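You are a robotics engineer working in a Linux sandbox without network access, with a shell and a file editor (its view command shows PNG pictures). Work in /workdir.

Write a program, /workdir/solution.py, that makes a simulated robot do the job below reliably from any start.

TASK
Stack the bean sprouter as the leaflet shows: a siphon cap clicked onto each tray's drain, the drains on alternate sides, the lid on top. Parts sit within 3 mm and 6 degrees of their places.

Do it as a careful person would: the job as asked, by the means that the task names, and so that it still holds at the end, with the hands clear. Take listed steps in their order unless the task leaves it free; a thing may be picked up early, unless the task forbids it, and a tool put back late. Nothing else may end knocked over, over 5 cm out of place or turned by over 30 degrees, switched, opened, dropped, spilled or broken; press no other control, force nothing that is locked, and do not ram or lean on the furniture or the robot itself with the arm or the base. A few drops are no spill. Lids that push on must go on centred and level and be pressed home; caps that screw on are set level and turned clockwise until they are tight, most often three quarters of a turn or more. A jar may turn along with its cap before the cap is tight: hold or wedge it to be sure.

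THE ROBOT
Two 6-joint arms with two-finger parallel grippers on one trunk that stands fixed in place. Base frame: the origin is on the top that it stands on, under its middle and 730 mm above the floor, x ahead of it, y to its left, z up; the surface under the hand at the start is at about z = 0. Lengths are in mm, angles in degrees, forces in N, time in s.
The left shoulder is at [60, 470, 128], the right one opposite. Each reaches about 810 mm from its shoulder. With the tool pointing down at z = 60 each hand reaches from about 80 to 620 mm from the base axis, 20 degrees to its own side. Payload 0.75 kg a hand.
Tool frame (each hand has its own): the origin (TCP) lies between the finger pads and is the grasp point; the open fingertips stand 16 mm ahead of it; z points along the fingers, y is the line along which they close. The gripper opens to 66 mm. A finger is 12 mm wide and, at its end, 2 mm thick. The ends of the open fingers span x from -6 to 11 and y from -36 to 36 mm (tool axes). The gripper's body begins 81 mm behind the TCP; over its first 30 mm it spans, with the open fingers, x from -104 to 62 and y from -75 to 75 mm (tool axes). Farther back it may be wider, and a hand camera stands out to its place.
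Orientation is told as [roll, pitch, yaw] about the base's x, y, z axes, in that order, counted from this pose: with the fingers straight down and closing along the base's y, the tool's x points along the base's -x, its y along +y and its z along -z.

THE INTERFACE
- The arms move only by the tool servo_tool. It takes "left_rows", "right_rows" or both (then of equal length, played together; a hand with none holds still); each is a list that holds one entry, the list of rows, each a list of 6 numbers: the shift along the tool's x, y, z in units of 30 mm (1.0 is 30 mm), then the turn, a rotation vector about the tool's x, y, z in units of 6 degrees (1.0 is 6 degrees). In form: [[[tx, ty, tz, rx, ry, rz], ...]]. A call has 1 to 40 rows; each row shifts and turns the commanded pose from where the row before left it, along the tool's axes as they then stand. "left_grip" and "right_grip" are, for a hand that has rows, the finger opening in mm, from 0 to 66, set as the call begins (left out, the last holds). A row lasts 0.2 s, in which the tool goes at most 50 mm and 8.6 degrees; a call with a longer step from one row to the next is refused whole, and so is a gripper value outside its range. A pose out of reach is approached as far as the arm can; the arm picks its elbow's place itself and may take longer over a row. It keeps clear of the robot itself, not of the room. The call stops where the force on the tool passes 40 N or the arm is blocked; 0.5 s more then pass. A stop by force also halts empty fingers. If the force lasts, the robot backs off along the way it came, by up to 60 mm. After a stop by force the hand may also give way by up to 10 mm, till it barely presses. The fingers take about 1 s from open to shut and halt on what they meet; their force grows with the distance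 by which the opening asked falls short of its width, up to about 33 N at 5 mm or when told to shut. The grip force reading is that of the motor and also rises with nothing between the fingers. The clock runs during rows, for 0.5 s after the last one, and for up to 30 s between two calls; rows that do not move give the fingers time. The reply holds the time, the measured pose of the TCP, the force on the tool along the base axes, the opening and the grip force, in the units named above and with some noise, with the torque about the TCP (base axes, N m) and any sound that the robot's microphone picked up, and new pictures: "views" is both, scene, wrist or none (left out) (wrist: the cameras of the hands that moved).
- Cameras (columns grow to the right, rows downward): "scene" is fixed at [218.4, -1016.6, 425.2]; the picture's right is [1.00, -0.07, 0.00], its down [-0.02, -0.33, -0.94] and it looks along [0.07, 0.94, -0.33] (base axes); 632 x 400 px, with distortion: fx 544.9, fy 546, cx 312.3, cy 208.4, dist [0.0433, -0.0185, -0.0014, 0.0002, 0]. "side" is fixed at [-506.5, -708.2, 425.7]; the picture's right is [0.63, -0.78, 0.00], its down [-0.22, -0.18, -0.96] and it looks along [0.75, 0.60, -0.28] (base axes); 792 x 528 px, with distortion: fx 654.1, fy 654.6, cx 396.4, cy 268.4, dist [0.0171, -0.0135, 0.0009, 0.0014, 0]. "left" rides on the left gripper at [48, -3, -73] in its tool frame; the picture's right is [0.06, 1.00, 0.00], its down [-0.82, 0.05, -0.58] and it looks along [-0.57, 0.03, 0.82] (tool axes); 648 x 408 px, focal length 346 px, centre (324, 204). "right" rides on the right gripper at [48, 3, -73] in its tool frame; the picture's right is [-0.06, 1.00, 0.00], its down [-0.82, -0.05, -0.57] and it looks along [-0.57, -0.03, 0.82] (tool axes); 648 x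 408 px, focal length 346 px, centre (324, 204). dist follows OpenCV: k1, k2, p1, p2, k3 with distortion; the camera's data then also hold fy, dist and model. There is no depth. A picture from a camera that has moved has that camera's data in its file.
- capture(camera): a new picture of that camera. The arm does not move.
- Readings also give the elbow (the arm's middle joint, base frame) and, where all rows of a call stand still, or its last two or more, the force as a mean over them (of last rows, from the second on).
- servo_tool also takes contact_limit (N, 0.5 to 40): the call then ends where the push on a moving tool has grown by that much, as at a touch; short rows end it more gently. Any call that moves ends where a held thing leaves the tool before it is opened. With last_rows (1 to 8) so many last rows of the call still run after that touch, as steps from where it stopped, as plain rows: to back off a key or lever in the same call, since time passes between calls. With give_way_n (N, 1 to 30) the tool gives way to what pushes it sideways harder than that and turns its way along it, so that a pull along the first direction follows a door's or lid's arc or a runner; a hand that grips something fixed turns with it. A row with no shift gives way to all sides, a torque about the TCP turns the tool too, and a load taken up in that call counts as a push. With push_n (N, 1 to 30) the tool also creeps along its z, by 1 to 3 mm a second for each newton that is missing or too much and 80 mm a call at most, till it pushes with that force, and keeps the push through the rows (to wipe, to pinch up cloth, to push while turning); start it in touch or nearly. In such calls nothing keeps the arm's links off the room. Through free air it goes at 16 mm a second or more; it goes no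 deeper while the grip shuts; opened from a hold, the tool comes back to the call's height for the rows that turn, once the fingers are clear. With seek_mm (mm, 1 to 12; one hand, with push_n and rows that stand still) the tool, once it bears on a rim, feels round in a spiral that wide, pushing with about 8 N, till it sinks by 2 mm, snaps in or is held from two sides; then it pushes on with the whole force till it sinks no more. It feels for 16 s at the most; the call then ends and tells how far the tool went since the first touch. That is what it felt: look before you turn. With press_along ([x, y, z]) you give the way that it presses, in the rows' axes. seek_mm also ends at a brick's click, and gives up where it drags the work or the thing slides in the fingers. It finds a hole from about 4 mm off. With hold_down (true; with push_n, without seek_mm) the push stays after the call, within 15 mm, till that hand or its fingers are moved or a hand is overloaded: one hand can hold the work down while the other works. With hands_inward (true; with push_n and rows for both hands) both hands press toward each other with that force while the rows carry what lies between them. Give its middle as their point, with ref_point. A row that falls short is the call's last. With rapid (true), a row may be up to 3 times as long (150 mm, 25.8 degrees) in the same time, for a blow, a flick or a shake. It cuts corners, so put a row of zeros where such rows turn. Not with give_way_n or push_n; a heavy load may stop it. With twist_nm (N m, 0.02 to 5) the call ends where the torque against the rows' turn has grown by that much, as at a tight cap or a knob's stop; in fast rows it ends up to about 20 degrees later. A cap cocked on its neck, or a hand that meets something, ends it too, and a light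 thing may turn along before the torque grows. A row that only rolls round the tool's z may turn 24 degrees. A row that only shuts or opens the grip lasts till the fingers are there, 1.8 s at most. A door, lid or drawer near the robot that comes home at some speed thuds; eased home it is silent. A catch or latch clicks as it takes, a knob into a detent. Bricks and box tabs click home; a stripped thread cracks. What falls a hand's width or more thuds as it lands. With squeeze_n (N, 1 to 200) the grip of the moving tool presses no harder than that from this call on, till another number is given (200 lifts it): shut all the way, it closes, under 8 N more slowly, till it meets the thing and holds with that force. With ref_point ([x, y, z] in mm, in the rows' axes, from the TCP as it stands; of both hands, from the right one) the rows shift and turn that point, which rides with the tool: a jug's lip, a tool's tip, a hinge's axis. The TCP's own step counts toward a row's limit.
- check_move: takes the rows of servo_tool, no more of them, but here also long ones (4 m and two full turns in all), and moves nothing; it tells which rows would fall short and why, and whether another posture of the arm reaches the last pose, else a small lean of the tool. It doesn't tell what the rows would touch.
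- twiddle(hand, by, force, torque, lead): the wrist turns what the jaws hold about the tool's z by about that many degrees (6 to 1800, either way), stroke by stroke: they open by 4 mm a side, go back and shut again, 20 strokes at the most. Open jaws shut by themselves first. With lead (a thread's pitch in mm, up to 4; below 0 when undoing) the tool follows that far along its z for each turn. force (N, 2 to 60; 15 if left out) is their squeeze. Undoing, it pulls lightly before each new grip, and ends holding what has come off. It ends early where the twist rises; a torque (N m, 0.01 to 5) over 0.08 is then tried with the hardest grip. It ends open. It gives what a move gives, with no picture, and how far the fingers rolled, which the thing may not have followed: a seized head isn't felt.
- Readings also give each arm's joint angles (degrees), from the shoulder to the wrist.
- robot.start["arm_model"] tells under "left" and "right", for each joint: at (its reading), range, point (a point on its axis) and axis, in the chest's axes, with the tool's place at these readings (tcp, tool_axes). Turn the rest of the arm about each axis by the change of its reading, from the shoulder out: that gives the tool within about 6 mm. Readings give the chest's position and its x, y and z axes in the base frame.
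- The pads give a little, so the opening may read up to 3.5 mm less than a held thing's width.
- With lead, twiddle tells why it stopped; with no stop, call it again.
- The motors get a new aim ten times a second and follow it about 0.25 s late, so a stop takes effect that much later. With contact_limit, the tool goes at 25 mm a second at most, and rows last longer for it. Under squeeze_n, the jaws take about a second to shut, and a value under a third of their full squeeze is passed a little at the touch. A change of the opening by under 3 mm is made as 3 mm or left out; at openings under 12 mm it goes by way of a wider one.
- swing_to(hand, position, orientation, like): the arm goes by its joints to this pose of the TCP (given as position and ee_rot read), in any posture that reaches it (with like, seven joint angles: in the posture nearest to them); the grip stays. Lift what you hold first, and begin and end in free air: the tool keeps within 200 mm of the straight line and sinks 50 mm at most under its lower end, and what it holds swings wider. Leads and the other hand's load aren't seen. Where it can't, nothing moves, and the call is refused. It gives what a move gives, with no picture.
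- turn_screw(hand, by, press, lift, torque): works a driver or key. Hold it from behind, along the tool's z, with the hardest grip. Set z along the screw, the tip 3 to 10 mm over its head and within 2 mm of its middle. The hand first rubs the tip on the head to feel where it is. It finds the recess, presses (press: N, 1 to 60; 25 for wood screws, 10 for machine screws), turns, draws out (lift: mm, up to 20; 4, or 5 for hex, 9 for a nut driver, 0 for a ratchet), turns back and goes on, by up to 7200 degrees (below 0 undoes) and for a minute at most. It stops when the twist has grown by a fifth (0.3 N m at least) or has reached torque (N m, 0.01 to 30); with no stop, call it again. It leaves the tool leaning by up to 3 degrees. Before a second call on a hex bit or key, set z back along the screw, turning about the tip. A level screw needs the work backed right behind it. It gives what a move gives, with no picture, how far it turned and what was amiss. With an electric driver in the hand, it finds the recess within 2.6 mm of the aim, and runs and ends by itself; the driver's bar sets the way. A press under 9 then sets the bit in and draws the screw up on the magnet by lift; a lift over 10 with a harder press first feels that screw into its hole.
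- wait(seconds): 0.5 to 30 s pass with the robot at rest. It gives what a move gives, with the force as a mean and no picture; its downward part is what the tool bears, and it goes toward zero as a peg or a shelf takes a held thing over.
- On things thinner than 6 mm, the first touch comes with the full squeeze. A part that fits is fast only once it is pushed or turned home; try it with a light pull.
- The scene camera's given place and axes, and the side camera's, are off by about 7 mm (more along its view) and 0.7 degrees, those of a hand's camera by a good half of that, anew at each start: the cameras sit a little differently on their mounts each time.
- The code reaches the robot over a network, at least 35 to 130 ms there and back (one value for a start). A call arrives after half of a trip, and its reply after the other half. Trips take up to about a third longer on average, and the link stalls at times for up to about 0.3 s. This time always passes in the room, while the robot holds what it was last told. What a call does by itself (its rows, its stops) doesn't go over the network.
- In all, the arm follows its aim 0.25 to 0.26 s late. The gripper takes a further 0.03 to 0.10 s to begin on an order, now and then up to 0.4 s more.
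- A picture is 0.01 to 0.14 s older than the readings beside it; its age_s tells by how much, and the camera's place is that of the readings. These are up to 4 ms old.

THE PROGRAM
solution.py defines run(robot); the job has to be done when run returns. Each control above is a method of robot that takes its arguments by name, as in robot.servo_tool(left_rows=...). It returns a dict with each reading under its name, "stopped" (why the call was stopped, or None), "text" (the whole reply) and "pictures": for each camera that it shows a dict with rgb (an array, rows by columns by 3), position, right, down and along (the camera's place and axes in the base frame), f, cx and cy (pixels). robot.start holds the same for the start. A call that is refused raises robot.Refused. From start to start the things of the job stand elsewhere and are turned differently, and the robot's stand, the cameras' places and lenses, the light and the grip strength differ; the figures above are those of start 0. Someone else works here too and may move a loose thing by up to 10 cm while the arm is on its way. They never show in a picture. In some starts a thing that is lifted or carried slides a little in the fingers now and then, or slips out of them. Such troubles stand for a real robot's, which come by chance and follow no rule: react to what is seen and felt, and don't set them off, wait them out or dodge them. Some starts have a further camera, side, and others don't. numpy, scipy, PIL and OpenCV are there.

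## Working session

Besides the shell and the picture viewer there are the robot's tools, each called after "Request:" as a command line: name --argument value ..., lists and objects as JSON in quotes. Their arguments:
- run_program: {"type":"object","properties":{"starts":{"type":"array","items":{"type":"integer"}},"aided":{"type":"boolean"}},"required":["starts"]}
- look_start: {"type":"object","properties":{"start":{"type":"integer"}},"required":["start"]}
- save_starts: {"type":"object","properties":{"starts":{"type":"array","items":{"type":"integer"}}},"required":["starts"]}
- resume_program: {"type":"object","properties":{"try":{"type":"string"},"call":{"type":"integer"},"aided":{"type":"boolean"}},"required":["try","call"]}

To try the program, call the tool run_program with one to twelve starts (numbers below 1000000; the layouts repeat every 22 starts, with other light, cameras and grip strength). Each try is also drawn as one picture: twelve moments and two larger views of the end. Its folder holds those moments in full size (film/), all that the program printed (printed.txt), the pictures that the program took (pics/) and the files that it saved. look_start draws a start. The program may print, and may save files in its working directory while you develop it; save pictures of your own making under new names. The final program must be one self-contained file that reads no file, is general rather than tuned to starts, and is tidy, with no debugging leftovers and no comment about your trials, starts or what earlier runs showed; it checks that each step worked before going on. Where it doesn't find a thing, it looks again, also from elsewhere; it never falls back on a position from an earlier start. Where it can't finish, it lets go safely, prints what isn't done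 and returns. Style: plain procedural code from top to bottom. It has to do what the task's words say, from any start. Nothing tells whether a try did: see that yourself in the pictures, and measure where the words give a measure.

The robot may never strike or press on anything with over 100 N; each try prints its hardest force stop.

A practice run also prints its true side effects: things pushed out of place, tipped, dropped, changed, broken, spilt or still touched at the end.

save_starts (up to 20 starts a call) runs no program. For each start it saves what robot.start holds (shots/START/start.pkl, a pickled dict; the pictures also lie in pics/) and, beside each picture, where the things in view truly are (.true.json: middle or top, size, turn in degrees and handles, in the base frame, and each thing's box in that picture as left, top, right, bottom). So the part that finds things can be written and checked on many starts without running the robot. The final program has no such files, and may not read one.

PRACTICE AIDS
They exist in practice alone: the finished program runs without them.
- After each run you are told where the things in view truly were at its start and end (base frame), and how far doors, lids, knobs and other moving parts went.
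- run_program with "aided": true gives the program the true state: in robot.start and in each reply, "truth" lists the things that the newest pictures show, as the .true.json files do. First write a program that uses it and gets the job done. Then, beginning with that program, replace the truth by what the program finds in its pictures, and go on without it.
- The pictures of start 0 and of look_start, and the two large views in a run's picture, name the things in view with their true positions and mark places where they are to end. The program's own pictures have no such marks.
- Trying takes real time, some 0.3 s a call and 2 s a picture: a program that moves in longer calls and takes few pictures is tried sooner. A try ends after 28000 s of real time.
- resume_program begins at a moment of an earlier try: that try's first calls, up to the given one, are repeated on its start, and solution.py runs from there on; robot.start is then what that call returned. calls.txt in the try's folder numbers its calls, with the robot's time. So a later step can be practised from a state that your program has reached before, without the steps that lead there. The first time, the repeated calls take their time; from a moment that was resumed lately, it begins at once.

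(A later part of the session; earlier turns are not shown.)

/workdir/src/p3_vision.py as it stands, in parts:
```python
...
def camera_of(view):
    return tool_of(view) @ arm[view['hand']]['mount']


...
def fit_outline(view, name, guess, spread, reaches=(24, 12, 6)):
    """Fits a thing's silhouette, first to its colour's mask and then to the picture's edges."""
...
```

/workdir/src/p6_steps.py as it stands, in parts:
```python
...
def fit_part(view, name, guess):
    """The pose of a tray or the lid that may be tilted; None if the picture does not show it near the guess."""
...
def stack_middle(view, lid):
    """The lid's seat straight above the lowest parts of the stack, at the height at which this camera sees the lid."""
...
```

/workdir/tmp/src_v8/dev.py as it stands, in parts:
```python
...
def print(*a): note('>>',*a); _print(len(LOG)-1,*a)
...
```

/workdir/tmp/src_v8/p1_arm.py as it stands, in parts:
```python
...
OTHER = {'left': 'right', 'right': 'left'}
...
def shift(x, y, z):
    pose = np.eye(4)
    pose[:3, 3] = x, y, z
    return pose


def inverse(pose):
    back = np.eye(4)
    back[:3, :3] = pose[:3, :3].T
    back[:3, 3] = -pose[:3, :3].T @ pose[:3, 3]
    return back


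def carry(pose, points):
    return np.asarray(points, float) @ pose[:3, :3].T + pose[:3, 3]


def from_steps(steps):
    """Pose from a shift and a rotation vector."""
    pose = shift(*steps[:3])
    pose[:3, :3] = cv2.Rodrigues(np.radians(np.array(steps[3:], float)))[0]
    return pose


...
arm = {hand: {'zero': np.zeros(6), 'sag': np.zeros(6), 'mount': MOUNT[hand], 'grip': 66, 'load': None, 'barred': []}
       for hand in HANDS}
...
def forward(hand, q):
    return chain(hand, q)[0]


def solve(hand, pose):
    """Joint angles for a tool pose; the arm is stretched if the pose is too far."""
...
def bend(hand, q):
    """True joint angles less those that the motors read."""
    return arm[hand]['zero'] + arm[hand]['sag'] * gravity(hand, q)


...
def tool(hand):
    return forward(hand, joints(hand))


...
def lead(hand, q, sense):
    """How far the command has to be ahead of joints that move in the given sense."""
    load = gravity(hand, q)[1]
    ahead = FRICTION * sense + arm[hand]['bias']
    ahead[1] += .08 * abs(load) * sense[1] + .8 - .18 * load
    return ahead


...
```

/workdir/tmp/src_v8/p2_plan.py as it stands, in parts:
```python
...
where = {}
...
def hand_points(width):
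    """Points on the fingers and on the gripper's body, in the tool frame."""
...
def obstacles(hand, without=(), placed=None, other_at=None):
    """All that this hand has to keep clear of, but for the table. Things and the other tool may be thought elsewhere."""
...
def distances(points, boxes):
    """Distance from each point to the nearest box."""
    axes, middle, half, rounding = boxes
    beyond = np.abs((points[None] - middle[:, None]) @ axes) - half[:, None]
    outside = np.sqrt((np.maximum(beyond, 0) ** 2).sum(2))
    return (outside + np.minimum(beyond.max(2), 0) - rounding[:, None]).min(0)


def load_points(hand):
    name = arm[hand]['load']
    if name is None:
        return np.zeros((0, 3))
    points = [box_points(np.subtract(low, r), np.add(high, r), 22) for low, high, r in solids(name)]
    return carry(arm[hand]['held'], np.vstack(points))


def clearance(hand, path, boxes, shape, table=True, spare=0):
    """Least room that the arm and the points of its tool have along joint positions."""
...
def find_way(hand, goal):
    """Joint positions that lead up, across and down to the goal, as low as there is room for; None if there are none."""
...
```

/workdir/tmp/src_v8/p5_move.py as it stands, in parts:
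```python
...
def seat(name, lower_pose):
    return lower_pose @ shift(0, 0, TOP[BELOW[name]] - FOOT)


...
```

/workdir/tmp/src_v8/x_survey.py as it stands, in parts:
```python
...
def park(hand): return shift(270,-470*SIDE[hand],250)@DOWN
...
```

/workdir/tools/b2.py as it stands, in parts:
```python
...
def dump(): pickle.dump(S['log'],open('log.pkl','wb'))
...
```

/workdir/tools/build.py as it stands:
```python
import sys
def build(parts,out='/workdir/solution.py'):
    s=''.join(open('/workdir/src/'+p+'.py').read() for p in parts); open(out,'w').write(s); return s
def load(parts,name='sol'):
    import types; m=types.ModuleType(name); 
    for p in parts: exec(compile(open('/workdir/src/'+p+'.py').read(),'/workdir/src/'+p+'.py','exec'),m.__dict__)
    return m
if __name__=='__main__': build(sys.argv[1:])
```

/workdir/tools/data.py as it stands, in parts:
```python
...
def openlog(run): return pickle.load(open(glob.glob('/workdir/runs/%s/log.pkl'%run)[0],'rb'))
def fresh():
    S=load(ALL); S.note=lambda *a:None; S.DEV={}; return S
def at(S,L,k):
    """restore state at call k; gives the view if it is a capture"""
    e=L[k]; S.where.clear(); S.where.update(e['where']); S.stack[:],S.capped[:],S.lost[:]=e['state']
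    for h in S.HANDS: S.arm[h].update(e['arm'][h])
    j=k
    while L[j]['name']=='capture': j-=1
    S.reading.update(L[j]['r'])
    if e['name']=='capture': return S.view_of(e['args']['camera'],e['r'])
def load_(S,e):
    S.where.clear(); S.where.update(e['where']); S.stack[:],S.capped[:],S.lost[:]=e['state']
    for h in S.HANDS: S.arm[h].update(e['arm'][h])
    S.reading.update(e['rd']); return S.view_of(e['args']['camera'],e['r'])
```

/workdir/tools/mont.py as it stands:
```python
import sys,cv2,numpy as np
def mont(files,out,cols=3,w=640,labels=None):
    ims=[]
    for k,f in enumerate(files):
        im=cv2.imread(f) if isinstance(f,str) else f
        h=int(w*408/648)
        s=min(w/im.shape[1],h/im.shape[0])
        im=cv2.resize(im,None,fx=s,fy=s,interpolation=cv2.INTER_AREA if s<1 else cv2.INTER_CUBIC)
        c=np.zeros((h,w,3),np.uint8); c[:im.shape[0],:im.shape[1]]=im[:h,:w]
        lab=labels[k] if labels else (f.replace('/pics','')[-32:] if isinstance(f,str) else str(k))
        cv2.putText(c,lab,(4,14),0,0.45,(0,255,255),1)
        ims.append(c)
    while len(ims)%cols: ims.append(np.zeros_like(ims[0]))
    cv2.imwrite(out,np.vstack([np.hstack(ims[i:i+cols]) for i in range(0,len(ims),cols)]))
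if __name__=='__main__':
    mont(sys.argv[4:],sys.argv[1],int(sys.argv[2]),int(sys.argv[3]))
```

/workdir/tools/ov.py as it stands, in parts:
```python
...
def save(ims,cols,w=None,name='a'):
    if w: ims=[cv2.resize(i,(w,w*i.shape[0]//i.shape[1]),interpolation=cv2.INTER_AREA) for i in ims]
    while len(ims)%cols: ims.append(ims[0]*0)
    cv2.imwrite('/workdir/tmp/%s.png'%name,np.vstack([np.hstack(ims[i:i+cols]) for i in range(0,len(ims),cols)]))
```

```bash
cd /workdir; export OMP_NUM_THREADS=1; python3 - <<'E'
import sys; sys.path.insert(0,'tools')
from data import *
S=fresh(); L=openlog('041_start146')
at(S,L,267)
c=L[267]['arm']['left']['command']
rows=np.array(L[268]['args']['left_rows'][0])*[30,30,30,6,6,6]
S.arm['left']['barred']=[]
boxes=S.obstacles('left'); shape=S.hand_points(66)
for i,r in enumerate(rows[:20]):
    c=c@S.from_steps(r); q=S.solve('left',c)
    P=S.carry(c,shape)
    d=[S.distances(P,tuple(b[j:j+1] for b in boxes)) for j in range(len(boxes[0]))]
    j=int(np.argmin([x.min() for x in d])); k=int(np.argmin(d[j]))
    print(i+1,c[:3,3],'%.0f'%S.clearance('left',[q],boxes,shape),'box',j,boxes[1][j],boxes[2][j],'pt',P[k],'tool',shape[k],'d %.0f'%d[j][k],'zmin %.0f'%P[:,2].min())
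for seed in range(8):
    S.chance=np.random.default_rng(seed)
    for h in S.HANDS:
        p=S.find_way(h,S.park(h)); print(seed,h,len(p),'%.0f'%S.clearance(h,p,S.obstacles(h),shape),'zmin %.0f'%min(S.forward(h,q)[2,3] for q in p),end=' | ')
    print()
E
```

```text
1 [ 19.8  116.66 288.16] 27 box 1 [-15.   0. 350.] [ 15.   0. 350.] pt [-28.39  63.27 377.59] tool [-28.   -76.33 -81.  ] d 38 zmin 269
2 [ 21.49 117.01 282.58] 28 box 1 [-15.   0. 350.] [ 15.   0. 350.] pt [-27.26  62.29 370.9 ] tool [-28.   -76.33 -81.  ] d 37 zmin 264
3 [ 22.38 117.79 275.78] 30 box 1 [-15.   0. 350.] [ 15.   0. 350.] pt [-26.54  61.44 362.98] tool [-28.   -76.33 -81.  ] d 36 zmin 257
4 [ 24.81 118.59 268.02] 32 box 1 [-15.   0. 350.] [ 15.   0. 350.] pt [-24.83  60.43 353.6 ] tool [-28.   -76.33 -81.  ] d 35 zmin 250
5 [ 27.83 119.82 258.59] 34 box 1 [-15.   0. 350.] [ 15.   0. 350.] pt [-22.65  59.48 342.15] tool [-28.   -76.33 -81.  ] d 34 zmin 240
6 [ 31.58 121.72 247.17] 34 box 1 [-15.   0. 350.] [ 15.   0. 350.] pt [-19.86  58.78 328.18] tool [-28.   -76.33 -81.  ] d 34 zmin 227
7 [ 36.13 124.54 233.64] 34 box 1 [-15.   0. 350.] [ 15.   0. 350.] pt [-16.36  58.59 311.53] tool [-28.   -76.33 -81.  ] d 34 zmin 213
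8 [ 41.59 128.68 217.83] 27 box 11 [194.35  13.05 297.25] [27.5 62.  15. ] pt [104.33  80.38 337.58] tool [-104.   24.  -96.] d 27 zmin 196
9 [ 47.97 134.55 199.88] 16 box 11 [194.35  13.05 297.25] [27.5 62.  15. ] pt [109.36  78.88 317.1 ] tool [-104.   24.  -96.] d 16 zmin 176
10 [ 55.28 142.68 179.85] 11 box 11 [194.35  13.05 297.25] [27.5 62.  15. ] pt [115.42  78.71 293.43] tool [-104.   24.  -96.] d 11 zmin 155
11 [ 63.37 153.58 158.2 ] 10 box 11 [194.35  13.05 297.25] [27.5 62.  15. ] pt [117.93  78.51 282.29] tool [-104.     24.   -112.33] d 10 zmin 132
12 [ 72.03 167.75 135.43] 8 box 11 [194.35  13.05 297.25] [27.5 62.  15. ] pt [116.75  75.18 283.24] tool [-104.   24. -145.] d 8 zmin 108
13 [ 80.94 185.65 112.24] 20 box 11 [194.35  13.05 297.25] [27.5 62.  15. ] pt [125.61  79.18 250.4 ] tool [-104.   24. -145.] d 20 zmin 84
14 [ 89.65 207.55  89.48] -1 box 29 [150.99  87.73 142.89] [ 1.5 55.  23. ] pt [102.02  93.88 152.96] tool [-85.5 -24.  -96. ] d -1 zmin 59
15 [ 97.64 233.52  68.12] -1 box 29 [150.99  87.73 142.89] [ 1.5 55.  23. ] pt [118.16  92.24 128.35] tool [-104.    -24.   -112.33] d -1 zmin 37
16 [104.32 263.35  49.2 ] 4 box 28 [140.62  14.84 124.36] [75. 55.  4.] pt [118.33  97.67 118.26] tool [-104.  -24. -145.] d 4 zmin 18
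17 [109.16 296.47  33.69] 3 box 19 [150.37  87.24  62.  ] [ 1.5 55.  23. ] pt [125.46 123.89  82.35] tool [-104.  -24. -145.] d 31 zmin 3
18 [114.66 323.91  26.48] -4 box 9 [ 60. 470.  44.] [108.  62.  44.] pt [ 84.72 328.6    1.21] tool [  8.3 -35.1  16. ] d 20 zmin -4
19 [125.35 317.65  37.27] 8 box 9 [ 60. 470.  44.] [108.  62.  44.] pt [ 94.86 319.05  12.27] tool [  8.3 -35.1  16. ] d 33 zmin 8
20 [136.04 311.38  48.07] 19 box 9 [ 60. 470.  44.] [108.  62.  44.] pt [157.13 343.76  56.04] tool [ 8.3 35.1 16. ] d 43 zmin 19Traceback (most recent call last):
  File "<stdin>", line 18, in <module>
TypeError: object of type 'NoneType' has no len()
```

```bash
cd /workdir; export OMP_NUM_THREADS=1; cat > tools/rooms.py <<'E'
import sys,os; sys.path.insert(0,'/workdir/tools')
from data import *
# fast moves whose least room is small: room at start / least / end
S=fresh()
for d in sorted(sum([glob.glob('/workdir/runs/%s_start*'%a) for a in sys.argv[1:]],[])):
    L=openlog(os.path.basename(d)); out=[]; n=0
    for k,e in enumerate(L):
        if e['name']!='servo_tool' or k<2: continue
        h=[h for h in S.HANDS if h+'_rows' in e['args']][0]
        rows=np.array(e['args'][h+'_rows'][0])*[30,30,30,6,6,6]
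        if len(rows)<7 or np.linalg.norm(rows[:,:3],axis=1).max()<13: continue
        at(S,L,k-1); S.where.clear(); S.where.update(e['where']); S.arm[h].update(load=e['arm'][h]['load'],held=e['arm'][h].get('held'),barred=[])
        if not S.where: continue
        c=e['arm'][h]['command']
        if len(rows)==40 or (L[k-1]['name']=='servo_tool' and len(L[k-1]['args'].get(h+'_rows',[[]])[0])==40):
            j=k
            while len(L[j-1]['args'].get(h+'_rows',[[]])[0])==40: j-=1
            if j<k: continue
            j=k
            while len(L[j]['args'][h+'_rows'][0])==40 and h+'_rows' in L[j+1]['args'] and np.allclose(L[j+1]['arm'][h]['command'],c): j+=1; rows=np.vstack([rows,np.array(L[j]['args'][h+'_rows'][0])*[30,30,30,6,6,6]])
        P=[]
        for r in rows[::-1]: P.append(c); c=c@S.inverse(S.from_steps(r))
        P=P[::-1]; boxes=S.obstacles(h); shape=np.vstack([S.hand_points(S.arm[h]['grip']),S.load_points(h)])
        Q=[S.solve(h,p) for p in P]; Q=[q-S.lead(h,q,np.zeros(6)) for q in Q]; Q=[q+S.bend(h,q) for q in Q]
        R=np.array([S.clearance(h,[q],boxes,shape,spare=-99) for q in Q]); n+=1
        v=np.linalg.norm(rows[:,:3],axis=1); i=int(np.argmin(R+99*(v<12)))
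        if R[i]<9: out.append('%d%s:%.0f/%.0f(v%.0f,%d/%d)/%.0f%s'%(k,h[0],R[0],R[i],v[i],i,len(R),R[-1],'L' if S.arm[h]['load'] else ''))
    print(os.path.basename(d),n,' '.join(out),flush=True)
E
time python3 tools/rooms.py 040 041
```

```text
040_start104 67 
040_start125 51 75l:-1/-1(v19,30/63)/-0L 79l:5/6(v23,1/9)/36 188l:-1/-1(v19,42/62)/-1L 250r:31/9(v18,21/33)/27L 304r:0/-1(v22,23/81)/5L 308r:9/-1(v22,6/117)/5L 312r:9/-0(v23,9/138)/5L 318r:9/7(v16,2/10)/22
040_start126 53 94l:2/-1(v23,62/70)/2L 180r:8/8(v28,0/10)/55 198l:-14/-14(v14,5/31)/29L 212l:2/-1(v23,41/79)/3L 234r:7/7(v13,0/7)/19L 304r:-1/-1(v15,47/65)/9L 342r:4/4(v14,0/7)/31L 387l:5/5(v23,0/10)/49
040_start127 57 156r:7/7(v18,0/12)/47L 165r:4/4(v12,0/12)/45L 179r:5/5(v14,0/12)/45L 231l:1/-1(v15,53/63)/-1L 235l:7/8(v23,1/8)/35 288r:29/8(v26,13/27)/20L 310l:5/5(v17,0/10)/46 339r:1/-1(v21,20/76)/-0L 343r:10/8(v15,2/10)/24 355r:18/8(v15,1/9)/-9 360r:-10/6(v15,1/11)/28L 383r:30/9(v27,17/24)/27L 392r:7/7(v12,0/12)/31L 444r:-1/-1(v21,53/67)/-1L
040_start128 49 74l:1/-1(v19,22/68)/-1L 186l:-1/-1(v22,21/78)/-1L 270l:7/7(v17,0/10)/49 299r:-1/-1(v19,31/72)/-0L 302r:-1/-1(v16,41/108)/4L 366r:26/8(v24,15/25)/27L 405r:32/6(v31,18/30)/11L 419r:-1/-1(v22,39/77)/-1L
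040_start129 67 72l:1/-1(v18,49/64)/4L 182l:-0/-1(v18,16/66)/-1L 186l:8/8(v23,1/8)/36 287r:-4/-1(v16,7/40)/16L 331r:-1/-1(v17,35/80)/-1L 399r:0/0(v15,0/17)/26L 409r:5/5(v19,0/16)/29L
040_start130 47 266r:-1/-1(v15,21/66)/1L
040_start131 57 77l:-1/-1(v16,20/62)/-1L 214l:29/9(v34,13/23)/13L 231l:-1/-1(v13,24/63)/-1L 235l:8/8(v20,1/8)/34 291r:30/3(v13,43/57)/23L 323l:4/4(v19,0/10)/43 350r:-1/-1(v21,24/80)/-1L 431r:2/1(v13,5/33)/15L 466l:20/2(v26,19/35)/29
040_start132 48 73l:8/9(v26,1/8)/38 132r:27/7(v14,15/25)/27L 307r:45/7(v14,38/47)/3 336r:27/7(v19,19/27)/26L 386r:-1/-1(v20,45/66)/-1L
040_start133 47 75l:1/-1(v23,24/69)/-0L 99r:33/3(v22,3/8)/-5L 193l:0/-1(v23,72/82)/-1L 250r:-1/7(v26,2/10)/13 259r:-0/-0(v17,0/10)/39 274r:29/4(v35,6/15)/6L 296r:-1/-1(v16,18/64)/-1L 377r:7/7(v16,0/11)/43
040_start134 42 74l:-1/-1(v17,21/68)/9L 183l:-1/-1(v20,28/68)/-1L 404r:-0/-1(v14,53/64)/-1L
040_start135 66 87l:-1/-1(v22,46/66)/-1L 158r:5/5(v14,0/12)/44L 160r:34/4(v28,3/9)/6L 183r:5/5(v23,0/10)/50 238l:-0/-1(v17,41/69)/-1L 242l:8/8(v25,1/8)/26 426r:5/5(v18,0/14)/26L 445r:5/5(v22,0/10)/29 470r:2/0(v21,17/72)/2L
041_start104 72 110l:7/6(v27,1/8)/31 220l:-10/-11(v15,5/31)/32L 234l:-1/-1(v19,25/77)/-1L 400r:1/1(v20,0/15)/24L 416r:-1/-1(v20,0/11)/21L 446l:5/5(v23,0/10)/34 464r:4/3(v15,5/29)/37L 475r:-1/-0(v21,62/73)/-1L
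041_start136 66 72l:-1/-1(v15,16/64)/-1L 76l:7/8(v23,1/8)/32 173l:5/5(v13,6/41)/13L 186l:-1/-1(v14,23/66)/1L 246r:6/8(v16,1/8)/29 279r:7/7(v19,0/11)/34 308r:-1/-1(v16,38/70)/1L 430r:1/-1(v22,59/95)/8L
041_start137 51 70l:-1/-1(v23,53/76)/13L 183l:-1/-1(v17,52/65)/-1L 285r:9/9(v24,0/10)/55 312r:-1/-1(v20,12/65)/1L 324r:34/2(v13,32/40)/2 335r:3/2(v14,5/25)/25L
041_start138 46 72l:1/-1(v19,19/72)/-1L 184l:-1/-1(v13,35/64)/-0L 299r:-1/-1(v16,22/67)/2L 378r:7/6(v14,5/31)/15L
041_start139 57 93l:3/3(v26,1/8)/31 189l:12/1(v17,11/23)/16L 205l:-0/-1(v21,39/66)/-1L 314r:-1/-1(v17,39/70)/-0L 375r:30/5(v25,19/26)/27L 425r:-1/-1(v21,31/68)/-1L
041_start140 47 63l:32/8(v32,6/16)/13L 76l:6/5(v28,1/8)/32 122r:5/5(v12,0/12)/45L
041_start141 55 75l:-1/-1(v19,36/66)/8L 138r:27/8(v32,11/19)/23L 147r:0/0(v17,0/12)/41L 188l:6/5(v17,5/28)/14L 199l:1/-1(v19,56/64)/-0L 240r:31/6(v17,24/33)/25L 262r:7/7(v13,0/10)/45 291r:-1/-1(v22,25/83)/-1L 436r:-1/-1(v20,56/67)/-1L
041_start142 57 70l:-1/-1(v13,47/65)/-1L 181l:-1/-1(v18,54/66)/2L 295r:-1/-1(v20,42/70)/-0L 408r:-1/-1(v21,50/72)/3L 457l:23/3(v36,13/30)/32
041_start143 54 77l:-1/-1(v16,23/60)/0L 292r:27/9(v19,17/35)/9L 305r:-1/-1(v21,52/67)/-1L 345r:27/8(v25,13/20)/24L 356r:3/3(v16,0/12)/27L 366r:1/1(v13,0/12)/27L 416r:1/-1(v18,38/67)/-1L
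041_start144 56 74l:-0/-1(v18,30/66)/0L 78l:0/5(v26,1/8)/38 294r:-1/-1(v18,23/64)/-1L 394r:-1/-1(v15,40/60)/-1L
041_start145 57 113l:2/-1(v15,36/66)/1L 205l:-1/-1(v18,14/66)/-0L 209l:6/7(v23,1/8)/35 317r:-0/1(v20,52/86)/2L
041_start146 50 75l:0/-1(v19,42/60)/-1L 125r:3/3(v13,0/12)/43L 162l:29/9(v33,19/30)/14L 177l:-1/-1(v19,14/62)/-1L 181l:4/5(v24,1/8)/36 238r:8/8(v25,0/11)/32 268l:26/-2(v35,14/39)/33 269l:5/5(v37,10/23)/35 347r:31/8(v26,22/33)/11L 359r:-1/-1(v16,37/66)/-1L
real	1m13.805s
user	1m12.640s
sys	0m0.998s
```

```bash
cd /workdir; cat src/p3_vision.py
```

```text
# ---------------------------------------------------------------- pictures

TABLE_COLOUR = np.array([104., 127., 153.])
LUMA = np.array([.299, .587, .114], np.float32)
HUES = {'green': (75, 150, .25), 'yellow': (38, 68, .3), 'orange': (8, 31, .27), 'rack': (20, 45, .2),
        'cap': (-22, 8, .35)}


def view_of(hand, reply):
    """A hand camera's picture with the arm's posture at that moment."""
    picture = reply['pictures'][hand]
    camera = from_axes(picture['right'], picture['down'], picture['along'], picture['position'])
    return {'hand': hand, 'rgb': picture['rgb'], 'f': picture['f'], 'centre': np.array([picture['cx'], picture['cy']]),
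            'q': solve(hand, camera @ inverse(MOUNT[hand])), 'width': opening(hand), 'masks': {}}


def tool_of(view):
    return forward(view['hand'], view['q'] + bend(view['hand'], view['q']))


def camera_of(view):
    return tool_of(view) @ arm[view['hand']]['mount']


def project(view, points):
    return points[..., :2] / np.maximum(points[..., 2:], 1) * view['f'] + view['centre']


def pixels(image, places):
    """The image at these places; zero outside of it."""
    places = (np.atleast_3d(places.T).T - .5).astype(np.float32) if places.ndim == 2 else (places - .5).astype(np.float32)
    return cv2.remap(image, places[..., 0], places[..., 1], cv2.INTER_LINEAR)


def balance(views):
    """Channel gains that give the table, the commonest bluish colour above the fingertips, its usual tint."""
    colours = np.vstack([view['rgb'][:110:2, ::4].reshape(-1, 3) for view in views]).astype(np.float32)
    colours = colours[(colours.min(1) > 45) & (colours.max(1) < 245)]
    tint = np.log(colours[:, [0, 2]] / colours[:, 1:2])
    tint = tint[tint[:, 1] > tint[:, 0]]
    counts, reds, blues = np.histogram2d(*tint.T, bins=60, range=[[-.6, .3], [-.3, .6]])
    i, j = np.unravel_index(cv2.GaussianBlur(counts, (0, 0), 1.5).argmax(), counts.shape)
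    red, blue = np.exp(np.median(tint[np.hypot(*(tint - [reds[i], blues[j]]).T) < .07], 0))
    return (TABLE_COLOUR / TABLE_COLOUR[1] / [red, 1, blue]).astype(np.float32)


def image_of(view):
    if 'image' not in view:
        gain = arm[view['hand']]['gain']
        view['image'] = np.minimum(view['rgb'] * gain, 255 * gain.min())
    return view['image']


def hide(view, mask, points):
    """Clears the mask where points that are given in the tool frame block the view."""
    seen = carry(inverse(arm[view['hand']]['mount']), points)
    if (seen[:, 2] > 8).any():
        hull = cv2.convexHull(project(view, seen[seen[:, 2] > 8]).astype(np.int32))
        cv2.fillConvexPoly(mask, hull, 0)
        cv2.polylines(mask, [hull], True, 0, 9)


def mask_of(view, kind):
    """1 where the picture has this kind's colour, else 0. Kind 'open' is all that the fingers leave in sight."""
    kind = 'white' if kind in ('dish', 'lid') else kind.rstrip('012')
    if kind in view['masks']:
        return view['masks'][kind]
    if kind == 'open':
        mask = np.zeros(view['rgb'].shape[:2], np.uint8)
        mask[3:-3, 3:-3] = 1
        for finger in np.split(hand_points(view['width'])[:-len(BODY_POINTS)], 2):
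            hide(view, mask, finger)
    else:
        smooth = cv2.GaussianBlur(image_of(view), (0, 0), .8)
        hue, saturation, value = cv2.split(cv2.cvtColor(smooth / 255, cv2.COLOR_RGB2HSV))
        blueness = np.log((smooth[..., 2] + 3) / (smooth[..., 0] + 3))
        red, green, blue = cv2.split(cv2.GaussianBlur(view['rgb'].astype(np.float32), (0, 0), .8))
        bleached = (np.minimum(green, blue) > 249) * (green - red)
        if kind == 'table':
            mask = (blueness > .22) & (hue > 180) & (hue < 240) & (view['rgb'].min(2) < 225) | (bleached > 30)
        elif kind == 'white':
            mask = ((blueness < .2) & (saturation < .3) & (value > .3) | (view['rgb'].min(2) > 240)) & (bleached < 20)
        else:
            low, high, least = HUES[kind]
            if kind in TRAYS:
                glare = cv2.dilate(view['rgb'][..., int(kind == 'green')], np.ones((3, 3))) > 245
                high, least = high + 20 * glare * (kind != 'yellow'), least - .17 * glare
            elif kind == 'cap':
                least = least - .17 * (hue > 330) * (hue < 357) * (value > .35)
            mask = ((hue - low) % 360 < high - low) & (saturation > least) & (value > .1)
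            if kind in TRAYS:
                pale_rim = (hue > low) & (hue < HUES[kind][1] + 6) & (saturation > .15) & (saturation < .5) & (value > .7)
                mask |= pale_rim & (cv2.dilate(mask.astype(np.uint8), np.ones((13, 13))) > 0)
    view['masks'][kind] = mask.astype(np.float32)
    return view['masks'][kind]


def peak(strength, offsets):
    """Place and height of each row's highest inner maximum."""
    k = strength[:, 1:-1].argmax(1) + 1
    before, at, after = (strength[np.arange(len(k)), k + d] for d in (-1, 0, 1))
    fraction = np.clip(.5 * (before - after) / np.minimum(before - 2 * at + after, -1e-6), -1, 1)
    return offsets[k] + fraction * (offsets[1] - offsets[0]), at * (at >= before) * (at >= after)


def fall(profile):
    return profile[:, :-4] + profile[:, 1:-3] - profile[:, 3:-1] - profile[:, 4:]


def across(image, places, normals, offsets):
    return pixels(image, places[:, None] + normals[:, None] * offsets[:, None])


def fit_edges(view, pose, points, edges, normals, prior, spread, scale):
    """Pose in the camera's frame that lays model points on edges. Gives it, the misses and its information."""
    for _ in range(4):
        seen = carry(pose, points)
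        miss = ((project(view, seen) - edges) * normals).sum(1)
        slope = np.column_stack([normals, -(normals * seen[:, :2]).sum(1) / seen[:, 2]]) * view['f'] / seen[:, 2:]
        slope = slope @ pose[:3, :3]
        slope = np.column_stack([slope, np.radians(np.cross(points, slope))])
        weight = 1 / (1 + (miss / scale) ** 2) ** 2 / scale ** 2
        information = slope.T @ (slope * weight[:, None])
        pull = slope.T @ (weight * miss) + to_steps(inverse(prior) @ pose) / spread ** 2
        pose = pose @ from_steps(-np.linalg.solve(information + np.diag(1 / spread ** 2), pull))
    return pose, miss, information


def find_mount(views):
    """The camera's place on the gripper, from the edges of the open fingers."""
    view, points, tangents = views[0], [], []
    corners = np.array([(8.32, 0, 15.93), (-1.43, 0, 15.93), (-21.83, 5.68, -40), (15.68, 17.39, -20), (8.32, 2.14, 15.93)])
    for side in (-1, 1):
        placed = (corners + [0, np.mean([v['width'] for v in views]) / 2, 0]) * [1, side, 1]
        for a, b, count in ((0, 1, 10), (1, 2, 24), (3, 4, 20)):
            points.append(placed[a] + np.linspace(.12, .88, count)[:, None] * (placed[b] - placed[a]))
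            tangents.append(np.tile(side * (placed[b] - placed[a]), (count, 1)))
    points, tangents = np.vstack(points), np.vstack(tangents)
    grey = cv2.GaussianBlur(np.mean([np.sqrt(v['rgb'].mean(2)) for v in views], 0).astype(np.float32), (0, 0), .7)
    pose = prior = inverse(MOUNT[view['hand']])
    for reach in (45, 30, 15, 8, 4, 2, 2):
        places = project(view, carry(pose, points))
        along = unit(project(view, carry(pose, points + .01 * tangents)) - places)
        normals, offsets = along[:, ::-1] * [-1, 1], np.arange(-reach - 2, reach + 2.1, .5)
        profile = across(grey, places, normals, offsets)
        offset, strength = peak(-fall(profile) * (profile[:, :-4] > 1.5), offsets[2:-2])
        edges = places + normals * offset[:, None]
        good = (strength > 1.2) & (edges > 5).all(1) & (edges < 2 * view['centre'] - 5).all(1)
        pose, _, _ = fit_edges(view, pose, points[good], edges[good], normals[good], prior,
                               np.array([5, 5, 5, .4, .4, .4]), reach / 4)
    return inverse(pose)


# ---------------------------------------------------------------- outlines of things

def ring(half_x, half_y, radius, z, count=4):
    angles = np.radians(np.linspace(0, 90, count) + 90 * np.arange(4)[:, None])
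    corners = np.array([(1, 1), (-1, 1), (-1, -1), (1, -1)]) * [half_x - radius, half_y - radius]
    flat = (corners[:, None] + radius * np.stack([np.cos(angles), np.sin(angles)], -1)).reshape(-1, 2)
    return np.column_stack([flat, np.full(len(flat), z)])


def outline(name, z):
    """Points whose hull is a thing's shape. At height z its foot may be sunk in a tray below."""
    if name.startswith('cap'):
        return np.vstack([ring(r, r, r, at, 7) for r, at in ((8.4, -11.5), (9, -10.9), (9, 10.5), (8, 11.5))])
    top, corner = (TOP[name], 1) if name == 'lid' else (TOP[name] - .7, 5)
    foot = 3 if name == 'dish' else FOOT
    sunk = np.clip(TOP[BELOW[name]] + where[BELOW[name]][2, 3] - z, 0, FOOT) if name in BELOW and z > 25 else 0
    return np.vstack([ring(74.6, 54.6, corner - .6, top), ring(75.2, 55.2, corner, top - .6),
                      ring(75.2, 55.2, corner, foot + .6), ring(74.6, 54.6, corner - .6, foot), ring(71, 51, .5, sunk, 2)])


def silhouette(view, pose, model, step):
    """Points along the model's silhouette: in its own frame, in the picture, and their outward normals."""
    seen = carry(pose, model)
    flat = project(view, seen)
    a = cv2.convexHull(flat.astype(np.float32), returnPoints=False)[:, 0]
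    b = np.roll(a, -1)
    run = flat[b] - flat[a]
    length = np.r_[0, np.cumsum(np.linalg.norm(run, axis=1))]
    at = np.arange(0, length[-1], max(step, length[-1] / 600))
    k = np.searchsorted(length, at, side='right') - 1
    share = (at - length[k]) / (length[k + 1] - length[k])
    share = share * seen[a[k], 2] / (share * seen[a[k], 2] + (1 - share) * seen[b[k], 2])
    points = model[a[k]] + share[:, None] * (model[b[k]] - model[a[k]])
    places, normals = project(view, carry(pose, points)), unit(run[k])[:, ::-1] * [1, -1]
    return points, places, normals * np.sign(((places - flat.mean(0)) * normals).sum(1))[:, None]


def edge_offsets(view, name, places, normals, heights, reach):
    """Where the edge lies along each normal. Colour finds it; brightness, which is sharper, places it.

    A tray's rim ends where its gleam ends, and its wall where the dark seam below it begins.
    """
    offsets = np.arange(-reach - 4, reach + 4.1, .5)
    profile = across(image_of(view), places, normals, offsets)
    darkening, offsets = fall(330 * (profile / 255) ** 2.2 @ LUMA), offsets[2:-2]
    offset, strength = peak(np.abs(darkening[:, 4:-4]), offsets[4:-4])
    if name in ('dish', 'lid'):
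        return offset, strength
    tint = profile[:, 2:-2] - (profile[:, 2:-2] @ LUMA)[..., None]
    tint = (tint * unit(tint[:, :3].mean(1) - tint[:, -3:].mean(1))[:, None]).sum(2)
    rough, contrast = peak(2 * fall(tint)[:, 2:-2], offsets[4:-4])
    rim, seam = heights > 42, (heights < 7) & (name in ('yellow', 'orange'))
    sharp = (strength > 30) & (np.abs(offset - rough) < 1.2) & ~rim
    expected = rough + np.where(rim, .9, -.7)
    dark, fading = peak(np.maximum(darkening, 0) * (np.abs(offsets - expected[:, None]) < 2.7), offsets)
    fading = fading * (rim | seam) * (np.abs(dark - expected) < 2.1)
    offset = np.where(sharp, offset, rough + .3)
    return (offset + (dark - offset) * fading ** 2 / (fading ** 2 + 18 ** 2),
            np.max([contrast, sharp * strength, fading], 0))


def band_share(view, kind, region, free):
    """The share of this colour in a band just within the region's border."""
    band = (np.abs(cv2.distanceTransform(region, cv2.DIST_L2, 3) - 14) < 10) * free
    return (band * mask_of(view, kind)).sum() / (band.sum() + 1)


def strays(view, name, places, z, free):
    """Whether a silhouette has bare table within it or, if the table is its background, the thing's colour round it."""
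    inside = cv2.fillConvexPoly(np.zeros(view['rgb'].shape[:2], np.uint8), cv2.convexHull(places.astype(np.int32)), 1)
    weight = (z < 20 and name not in stack[:-1]) * (1 if name in TRAYS else .3)
    return band_share(view, 'table', inside, free) + weight * band_share(view, name, 1 - inside, free) > .07


def fit_outline(view, name, guess, spread, reaches=(24, 12, 6)):
    """Fits a thing's silhouette, first to its colour's mask and then to the picture's edges."""
    model, mask, free = outline(name, guess[2, 3]), mask_of(view, name), mask_of(view, 'open').copy()
    if name in ('yellow', 'orange') and 'rack' in where:
        hide(view, free, carry(inverse(tool_of(view)) @ where['rack'], ring(73, 23, 1, 5, 2)))
    pose = prior = inverse(camera_of(view)) @ guess
    spread, step = np.array(spread, float), 1.5 if name.startswith('cap') else 3
    if carry(pose, model)[:, 2].min() < 5:
        return None
    for reach in reaches:
        points, places, normals = silhouette(view, pose, model, 2 * step)
        offsets = np.arange(-reach - 4, reach + 5.)
        sums = np.cumsum(across(mask, places, normals, offsets), 1)
        drop = 2 * sums[:, 4:-4] - sums[:, :-8] - sums[:, 8:]
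        k = (drop - np.abs(offsets[4:-4]) / reach).argmax(1)
        edges = places + normals * (offsets[4:-4][k, None] + .5)
        good = (drop[np.arange(len(k)), k] > 2.8) & (pixels(free, edges)[0] > .9)
        if good.sum() < 12:
            return None
        pose, _, _ = fit_edges(view, pose, points[good], edges[good], normals[good], prior, spread, reach / 2.5)
    for reach in (3, 2, 2):
        points, places, normals = silhouette(view, pose, model, step)
        offset, strength = edge_offsets(view, name, places, normals, points[:, 2], reach)
        edges = places + normals * offset[:, None]
        inside, outside = across(mask, edges, normals, np.array([-3., 3.])).T
        good = (strength > 16) & (inside > .5) & (outside < .5) & (pixels(free, edges)[0] > .9)
        if good.sum() < 20:
            return None
        pose, miss, information = fit_edges(view, pose, points[good], edges[good], normals[good], prior, spread, reach / 2)
    hits, in_sight = (np.abs(miss) < 1).sum(), (pixels(free, places)[0] > .9).sum()
    if name in TOP and hits < .85 * in_sight and strays(view, name, places, guess[2, 3], free):
        return None
    return {'view': view, 'name': name, 'seen': pose, 'pose': camera_of(view) @ pose, 'information': information,
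            'match': hits / max(in_sight, 1), 'whole': hits / len(points),
            'edges': edges[good], 'normals': normals[good], 'points': points[good], 'miss': miss}


VENTS = np.array([(side * 44.8 + 6.3 * k, y, TOP['lid']) for side in (-1, 1) for y in (-24.1, 24.1) for k in range(-2, 3)])


def scan(view, pose, image, middles, half_x, half_y):
    """A grid of level steps, and what the image has at these steps from each of a thing's points."""
    steps = np.stack(np.meshgrid(np.arange(-half_x, half_x + .1, .5), np.arange(-half_y, half_y + .1, .5), [0.]), -1)
    steps = steps.reshape(-1, 3)
    return steps, pixels(image, project(view, carry(pose, middles[:, None] + steps)))


def fit_vents(view, guess, spread, tilt, reach):
    """Fits the lid by its dark vents and by as much of its rim as shows, beginning at this tilt from the guess."""
    grey, prior = view['rgb'].mean(2).astype(np.float32), inverse(camera_of(view)) @ guess
    dark = 1 - (grey + 1) / (cv2.morphologyEx(grey, cv2.MORPH_CLOSE, np.ones((9, 9))) + 1)
    pose, model = prior @ turn(1, tilt), outline('lid', guess[2, 3])
    for blur, far in ((4, 24), (1, 8 - reach)):
        steps, seen = scan(view, pose, cv2.GaussianBlur(dark * grey, (0, 0), blur), VENTS, far, far)
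        pose = pose @ shift(*steps[np.sqrt(np.abs(seen)).sum(0).argmax()])
    for near, scale in ((reach, 4), (reach, 2), (2, .7), (2, .5), (2, .5)):
        steps, seen = scan(view, pose, cv2.GaussianBlur(dark, (0, 0), 1), VENTS, near, 2 * scale)
        middles = VENTS + np.repeat(steps[seen.reshape(4, 5, -1).sum(1).argmax(1)], 5, 0)
        steps, seen = scan(view, pose, grey, middles, 3.5, 13.5)
        least, usual = np.percentile(seen[:, (np.abs(steps) > [2.7, 12.7, 1]).any(1)], [5, 50], axis=1)
        weight = np.maximum(scan(view, pose, dark, middles, 3.5, 13.5)[1] - .08, 0)
        good = (least > .7 * usual) & (usual > .5 * usual.max()) & (weight.mean(1) > .02)
        if good.sum() < 8:
            return None
        middles = middles[good] + weight[good] @ steps / weight[good].sum(1)[:, None]
        vents = (np.repeat(VENTS[good], 2, 0), np.repeat(project(view, carry(pose, middles)), 2, 0),
                 np.tile(np.eye(2), (good.sum(), 1)))
        points, places, normals = silhouette(view, pose, model, 10)
        offset, strength = edge_offsets(view, 'lid', places, normals, points[:, 2], 3)
        clear = (strength > 30) & (points[:, 2] > 8) & (pixels(mask_of(view, 'open'), places)[0] > .9) & (scale < 1)
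        rim = points[clear], (places + normals * offset[:, None])[clear], normals[clear]
        pose, miss, information = fit_edges(view, pose, *map(np.vstack, zip(vents, rim)), prior, np.array(spread, float), scale)
    match = np.sum(1 / (1 + miss ** 2)) / (2 * len(VENTS) + np.sum(points[:, 2] > 8))
    return {'view': view, 'name': 'lid', 'seen': pose, 'pose': camera_of(view) @ pose, 'information': information,
            'match': match, 'whole': match, 'edges': np.vstack([vents[1], rim[1]]), 'miss': miss}


def fit_lid(view, guess, spread):
    """The best of several fits of the lid's vents, as a row of them also fits one slot off."""
    fits = [fit_vents(view, guess, spread, tilt, reach) for tilt in (0, -4, 4) for reach in (3, 8)]
    return max(filter(None, fits), key=lambda fit: fit['match'], default=None)


def fit_box(view, name, guess, spread, reaches=(24, 12, 6)):
    """Fits a tray, the dish or the lid by its outline, or by its vents a lid whose outline does not show."""
    fit = fit_outline(view, name, guess, spread, reaches)
    return fit_lid(view, guess, spread) if name == 'lid' and not (fit and fit['match'] > .5) else fit


def round_drain(view, pose, height, half_x, half_y):
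    """A fine grid of steps from a tray's drain, and the colours that the view shows there at this height above it."""
    steps = np.stack(np.meshgrid(np.arange(-half_x, half_x, .25), np.arange(-half_y, half_y, .25), [0.]), -1)[:, :, 0]
    return steps, pixels(image_of(view), project(view, carry(inverse(camera_of(view)) @ pose, DRAIN + height * UP + steps)))


def cap_offset(view, pose):
    """How far the round top of a cap lies from a tray's drain; None if none shows near it."""
    steps, patch = round_drain(view, pose, 8, 30, 30)
    hue, saturation, _ = cv2.split(cv2.cvtColor(cv2.GaussianBlur(patch, (0, 0), 1) / 255, cv2.COLOR_RGB2HSV))
    redness = np.clip(1 - wrap(hue) / 18, 0, 1) * (np.abs(wrap(hue)) < 45) * (saturation > .12)
    radius = np.hypot(*np.mgrid[-12:12.1:.25, -12:12.1:.25])
    disc, around = radius < 8.7, (radius > 8.7) & (radius < 12)
    score = cv2.filter2D(redness, -1, disc / disc.sum() - around / around.sum())
    return steps.reshape(-1, 3)[score.argmax()] if score.max() > .45 else None


def hole_offset(view, pose):
    """How far the grey hole of a tray's drain lies from where this pose has it; None if it does not show."""
    steps, patch = round_drain(view, pose, -1, 24, 12)
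    colour = cv2.GaussianBlur(np.ptp(patch, axis=2), (0, 0), 1)
    radius = np.hypot(*np.mgrid[-4:4.1:.25, -4:4.1:.25])
    around = cv2.erode(colour, (np.abs(radius - 3.6) < .3).astype(np.uint8), borderValue=0)
    within = cv2.blur(colour, (9, 9))
    score = (around - within) / (around + within + 10)
    near = np.linalg.norm(steps - steps.reshape(-1, 3)[score.argmax()], axis=2) < 3.4
    weight = near * np.maximum(np.median(colour[near]) / 2 + np.percentile(colour[near], 80) / 4 - colour, 0)
    return np.average(steps.reshape(-1, 3), 0, weight.ravel() + 1e-9) if score.max() > .3 else None


# ---------------------------------------------------------------- the table from above

CELL = 4.
GRID = np.stack(np.meshgrid(np.arange(-40, 700, CELL), np.arange(-640, 600, CELL), [0.]), -1)[:, :, 0]


def from_above(view, kind, heights):
    """Map of the table: 1 where the view shows this colour at all of the heights, -1 where it does not, else 0."""
    back, ground = inverse(camera_of(view)), []
    signed = (2 * mask_of(view, kind) - 1) * mask_of(view, 'open')
    for z in heights:
        seen = carry(back, GRID + z * UP)
        ground.append(pixels(signed, project(view, seen)) * (seen[..., 2] > 20) * (seen[..., 2] < 560))
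    return np.min(ground, 0)


def best_box(evidence, half_x, half_y, border=16):
    """Pose of the rectangle that best fills the evidence and has none of it round about."""
    reach = int((np.hypot(half_x, half_y) + border) / CELL) + 1
    x, y = CELL * np.mgrid[-reach:reach + 1, -reach:reach + 1][::-1]
    best, place = -9, None
    for yaw in range(0, 180, 6):
        c, s = np.cos(np.radians(yaw)), np.sin(np.radians(yaw))
        beyond = np.maximum(np.abs(c * x + s * y) - half_x, np.abs(c * y - s * x) - half_y)
        inner, rim, outer = beyond < 0, (beyond < 0) & (beyond > -border), (beyond > 0) & (beyond < border)
        kernel = (inner / inner.sum() + rim / rim.sum() - outer / outer.sum()) / 3
        _, score, _, (column, row) = cv2.minMaxLoc(cv2.filter2D(evidence, -1, kernel, borderType=cv2.BORDER_CONSTANT))
        if score > best:
            best, place = score, shift(*GRID[row, column]) @ turn(2, yaw)
    return place
```

```bash
cd /workdir; export OMP_NUM_THREADS=1; cat > tools/stack_cache.py <<'E'
import sys,os; sys.path.insert(0,'/workdir/tools')
from data import *
C=[]
for d in sorted(sum([glob.glob('/workdir/runs/%s_start*'%a) for a in sys.argv[1:]],[])):
    N=open(d+'/notes.txt').read().split('\n'); ks=[int(l.split()[0]) for l in N if l.split()[1:2]==['off']]
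    if not ks: continue
    L=openlog(os.path.basename(d))
    for k in ks:
        e=dict(L[k]); j=k
        while L[j]['name']=='capture': j-=1
        e['rd']={a:b for a,b in L[j]['r'].items() if a not in('pictures','truth')}; e['run']=os.path.basename(d); e['k']=k; C.append(e)
pickle.dump(C,open('/workdir/tmp/stack_cache.pkl','wb')); print(len(C))
E
python3 tools/stack_cache.py 034 037 040 041
cat > tools/ev_stack.py <<'E'
import sys,os; sys.path.insert(0,'/workdir/tools')
from data import *
S=fresh(); S.shear=lambda:''; C=pickle.load(open('/workdir/tmp/stack_cache.pkl','rb')); R=[]
for e in C:
    v=load_(S,e); T={n:np.array(t['centre'],float) for t in e['r']['truth'] for n in ('dish','green','yellow','orange','lid') if n in t['name']}
    if len(T)<5: continue
    usual=S.seat('lid',S.where['orange']); g=S.tool(S.OTHER[v['hand']])@S.arm[S.OTHER[v['hand']]]['held']
    S.DEV['goal']=g; lid=S.fit_part(v,'lid',g)
    if lid is None: continue
    mid=S.stack_middle(v,lid); rise=lid[2,3]-usual[2,3]; row=[]
    for n in ('green','yellow','orange'):
        guess=S.shift(*(mid-usual)[:2,3],rise)@S.where[n]
        f=S.fit_outline(v,n,guess,(3,3,.05,.02,.02,1),(12,6))
        row+=list((f['pose']-mid)[:2,3]) if f else [np.nan]*2
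    row+=list((lid-mid)[:2,3])
    true=np.concatenate([(T[n]-T['dish'])[:2] for n in ('green','yellow','orange','lid')])
    sight=(S.camera_of(v)-mid)[:3,3]
    R.append(np.r_[row,true,sight,v['hand']=='left'])
    print(e['run'],e['k'],v['hand'][0],np.array(row).round(1),true.astype(int),sight.round())
R=np.array(R); np.save('/workdir/tmp/ev_stack.npy',R); E=R[:,:8]-R[:,8:16]
print('mean',np.nanmean(E,0),'sd',np.nanstd(E,0),'nan',np.isnan(E).sum(0))
E
python3 tools/ev_stack.py | tail -42
```

```text
61
037_start114 476 l [-0.3 -0.2  0.9  0.   1.  -0.4  1.  -1.4] [ 0 -1  1  0  2 -1  2 -2] [126. 221. 188.]
037_start114 495 l [ 0.  -0.   0.6 -0.5  0.3 -0.2  0.7  0.5] [1 0 1 0 1 0 2 0] [126. 220. 187.]
037_start116 423 l [-0.  -0.8  0.6 -0.   0.9  0.7  2.1  1. ] [ 0 -1  0  0  1  0  2  0] [177. 179. 184.]
037_start116 443 l [-0.3 -0.9  0.8 -0.1 -0.1  0.8  0.7  1.3] [ 0 -1  0  0  1  0  0  1] [177. 178. 184.]
037_start116 466 l [ 0.1 -0.7 -0.2  0.2  0.1  0.9 -0.2  0.3] [ 0 -1  0  0  1  0  0  0] [177. 178. 183.]
037_start117 546 l [ 0.2  0.2 -0.4 -0.  -0.8 -0.  -0.7 -1. ] [-1  0 -1  0  0 -1 -1 -1] [-226.   53.  219.]
037_start118 455 l [-0.4  0.4  0.  -1.1  0.2 -1.3  0.5 -0.5] [0 1 0 0 1 0 0 1] [ -9. 211. 230.]
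037_start124 385 l [-0.5  0.1 -0.9 -1.3 -0.7 -1.3 -0.  -0.3] [ 0  1  0  0  1 -1  1  0] [179. 174. 185.]
040_start125 448 l [-0.5 -0.6  0.2 -1.6  0.  -1.3 -0.1 -0.7] [ 0 -1  0 -1  0 -1  0  0] [130. 217. 187.]
040_start126 437 l [-0.4 -0.3 -0.7 -0.3 -0.4 -1.4 -0.6 -0.4] [ 0  0  0  1  0  0 -1  0] [175. 176. 183.]
040_start127 468 l [ 0.6  0.   1.1  0.2  0.8 -0.4  0.5 -0. ] [0 0 1 0 0 0 1 0] [-201.  106.  229.]
040_start128 445 l [-0.4 -1.2  0.5 -1.3  0.6 -0.1  0.4  1.2] [ 0 -1  1 -1  2  0  1  1] [ -4. 219. 232.]
040_start129 480 l [-0.8 -0.6  0.  -1.6  1.3 -0.5  0.7  1.2] [ 0 -1 -1 -1  1  0  0  1] [ 51. 211. 228.]
040_start129 500 l [-0.4  0.   0.3  0.3  0.3 -0.4 -0.4 -0.3] [ 0  1  0  1  0  0 -1  0] [ 51. 210. 227.]
040_start130 399 l [-0.5 -0.2 -0.1 -0.  -0.2 -0.5 -0.3 -0.6] [ 0  0  0  0  1  0  0 -1] [172. 178. 181.]
040_start131 462 l [ 0.9  0.   0.7 -1.2 -0.4 -0.7 -0.4 -0.1] [1 0 1 0 1 0 1 1] [-239.  124.  187.]
040_start132 409 l [-0.7 -0.5 -0.1 -1.8 -0.3 -1.5  0.5 -0.5] [ 0 -1  1 -2  1 -2  1 -1] [184. 177. 184.]
040_start133 426 l [-0.7 -0.4  0.8  0.3  1.2  0.6 -0.7 -0.3] [-1  0  1  1  0  0 -1  0] [ 70. 255. 186.]
040_start134 429 l [-0.  -0.6  0.1 -0.1 -0.2 -0.6 -1.1 -1. ] [ 0  0  0  1  0  0 -1 -1] [ 66. 249. 180.]
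040_start134 450 l [ 0.3 -0.2  0.5 -0.5  0.5 -0.8  0.4  0.3] [0 1 1 0 1 0 1 0] [ 66. 248. 179.]
040_start135 494 l [ 0.1 -0.6 -0.9 -0.7 -1.3 -0.5 -1.1  0.9] [ 1 -1  0 -1 -1 -1 -1  0] [126. 219. 183.]
040_start135 515 l [ 0.1 -0.5 -0.7 -0.8 -1.  -1.9  0.2 -1.3] [ 1 -1  0 -1 -1 -2  0 -2] [127. 218. 183.]
040_start135 537 l [ 0.2 -0.5 -1.1 -0.5 -1.  -0.5  0.7  0.1] [ 1 -1  0 -1  0 -1  1 -1] [127. 219. 182.]
041_start104 495 l [-0.4 -0.4  0.3 -0.5  0.1 -1.6  0.4 -0.3] [ 0  0  1  0  1 -1  0 -1] [180. 180. 180.]
041_start136 454 l [0.  0.4 0.8 0.5 1.  0.4 1.8 0.1] [1 1 2 1 2 1 2 1] [ 51. 206. 226.]
041_start136 474 l [-0.3  0.2  0.5  0.6  0.7  0.6  0.4  0.4] [0 1 1 2 2 1 1 1] [ 51. 206. 226.]
041_start137 453 l [-0.6 -0.7  0.1 -0.7 -0.2 -1.4  0.   0.5] [ 0 -1  1 -1  1 -1  0  0] [176. 178. 178.]
041_start138 414 l [-0.9 -0.3  0.1  0.1 -0.   0.3  0.9 -0.6] [-1  0  0  0  1  0  1 -1] [183. 184. 188.]
041_start139 451 l [-0.4  0.5  0.4  0.2  0.8 -0.7 -0.4 -1.2] [-1  0  0  0  1 -1  0 -1] [-225.   48.  223.]
041_start139 474 l [-0.3  0.5  0.7 -0.2  0.5  0.2 -0.2  0.2] [-1  1  0  0  1  0  0  1] [-225.   48.  223.]
041_start140 418 l [-0.3 -0.3  0.  -0.9  1.  -1.2  0.2 -0.2] [-1  1  0  0  0  0  0  1] [ -5. 259. 185.]
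041_start141 459 l [-0.2 -0.9  0.9 -1.8 -0.1 -1.1  1.3  0.2] [ 1  0  1 -1  2 -1  2  0] [ -3. 254. 184.]
041_start142 432 l [-0.  -0.  -0.5 -1.2 -1.5 -0.9 -1.8 -1.1] [-1 -1 -1 -1 -1 -1 -1 -1] [-243.  134.  196.]
041_start142 453 l [ 0.   0.   0.2 -0.2 -0.5  0.1  0.2  0.2] [-1  0  0  0  1  0  1  0] [-243.  134.  196.]
041_start143 440 l [-0.  -0.2  0.  -1.3 -0.2 -0.6 -1.4  0.5] [ 0  0  0 -2 -1  0 -1  0] [-212.  112.  225.]
041_start143 463 l [ 0.4  0.3  0.9 -1.   0.5 -1.5 -1.5 -1.4] [ 0 -1  0 -2 -1 -2 -1 -2] [-212.  112.  225.]
041_start143 486 l [ 0.4  0.5  0.7  0.8 -0.4  0.   0.1  0.4] [ 0 -1  0  0  0  0  0  0] [-212.  112.  225.]
041_start144 419 l [-0.9 -0.6  0.6 -1.4 -0.7 -1.8 -1.5 -0.9] [ 0 -1  1 -2  0 -2 -1 -2] [125. 219. 187.]
041_start144 441 l [-0.8 -0.5  0.6 -1.2 -0.5 -2.1 -0.6 -0.9] [ 0 -1  0 -1  0 -2  0 -2] [125. 218. 187.]
041_start145 453 l [-0.5  0.3  1.6  0.1  1.4 -0.6  1.   0.6] [0 0 1 1 2 0 1 0] [ 55. 211. 225.]
041_start146 378 l [-0.2  0.  -0.3 -1.5 -0.2 -1.1  0.8 -0.2] [ 1  0  2 -1  3  0  2  0] [190. 189. 195.]
mean [-0.28 -0.11 -0.24 -0.38 -0.75 -0.18 -0.32  0.07] sd [0.62 0.61 0.7  0.59 0.89 0.61 0.52 0.61] nan [0 0 0 0 0 0 0 0]
```

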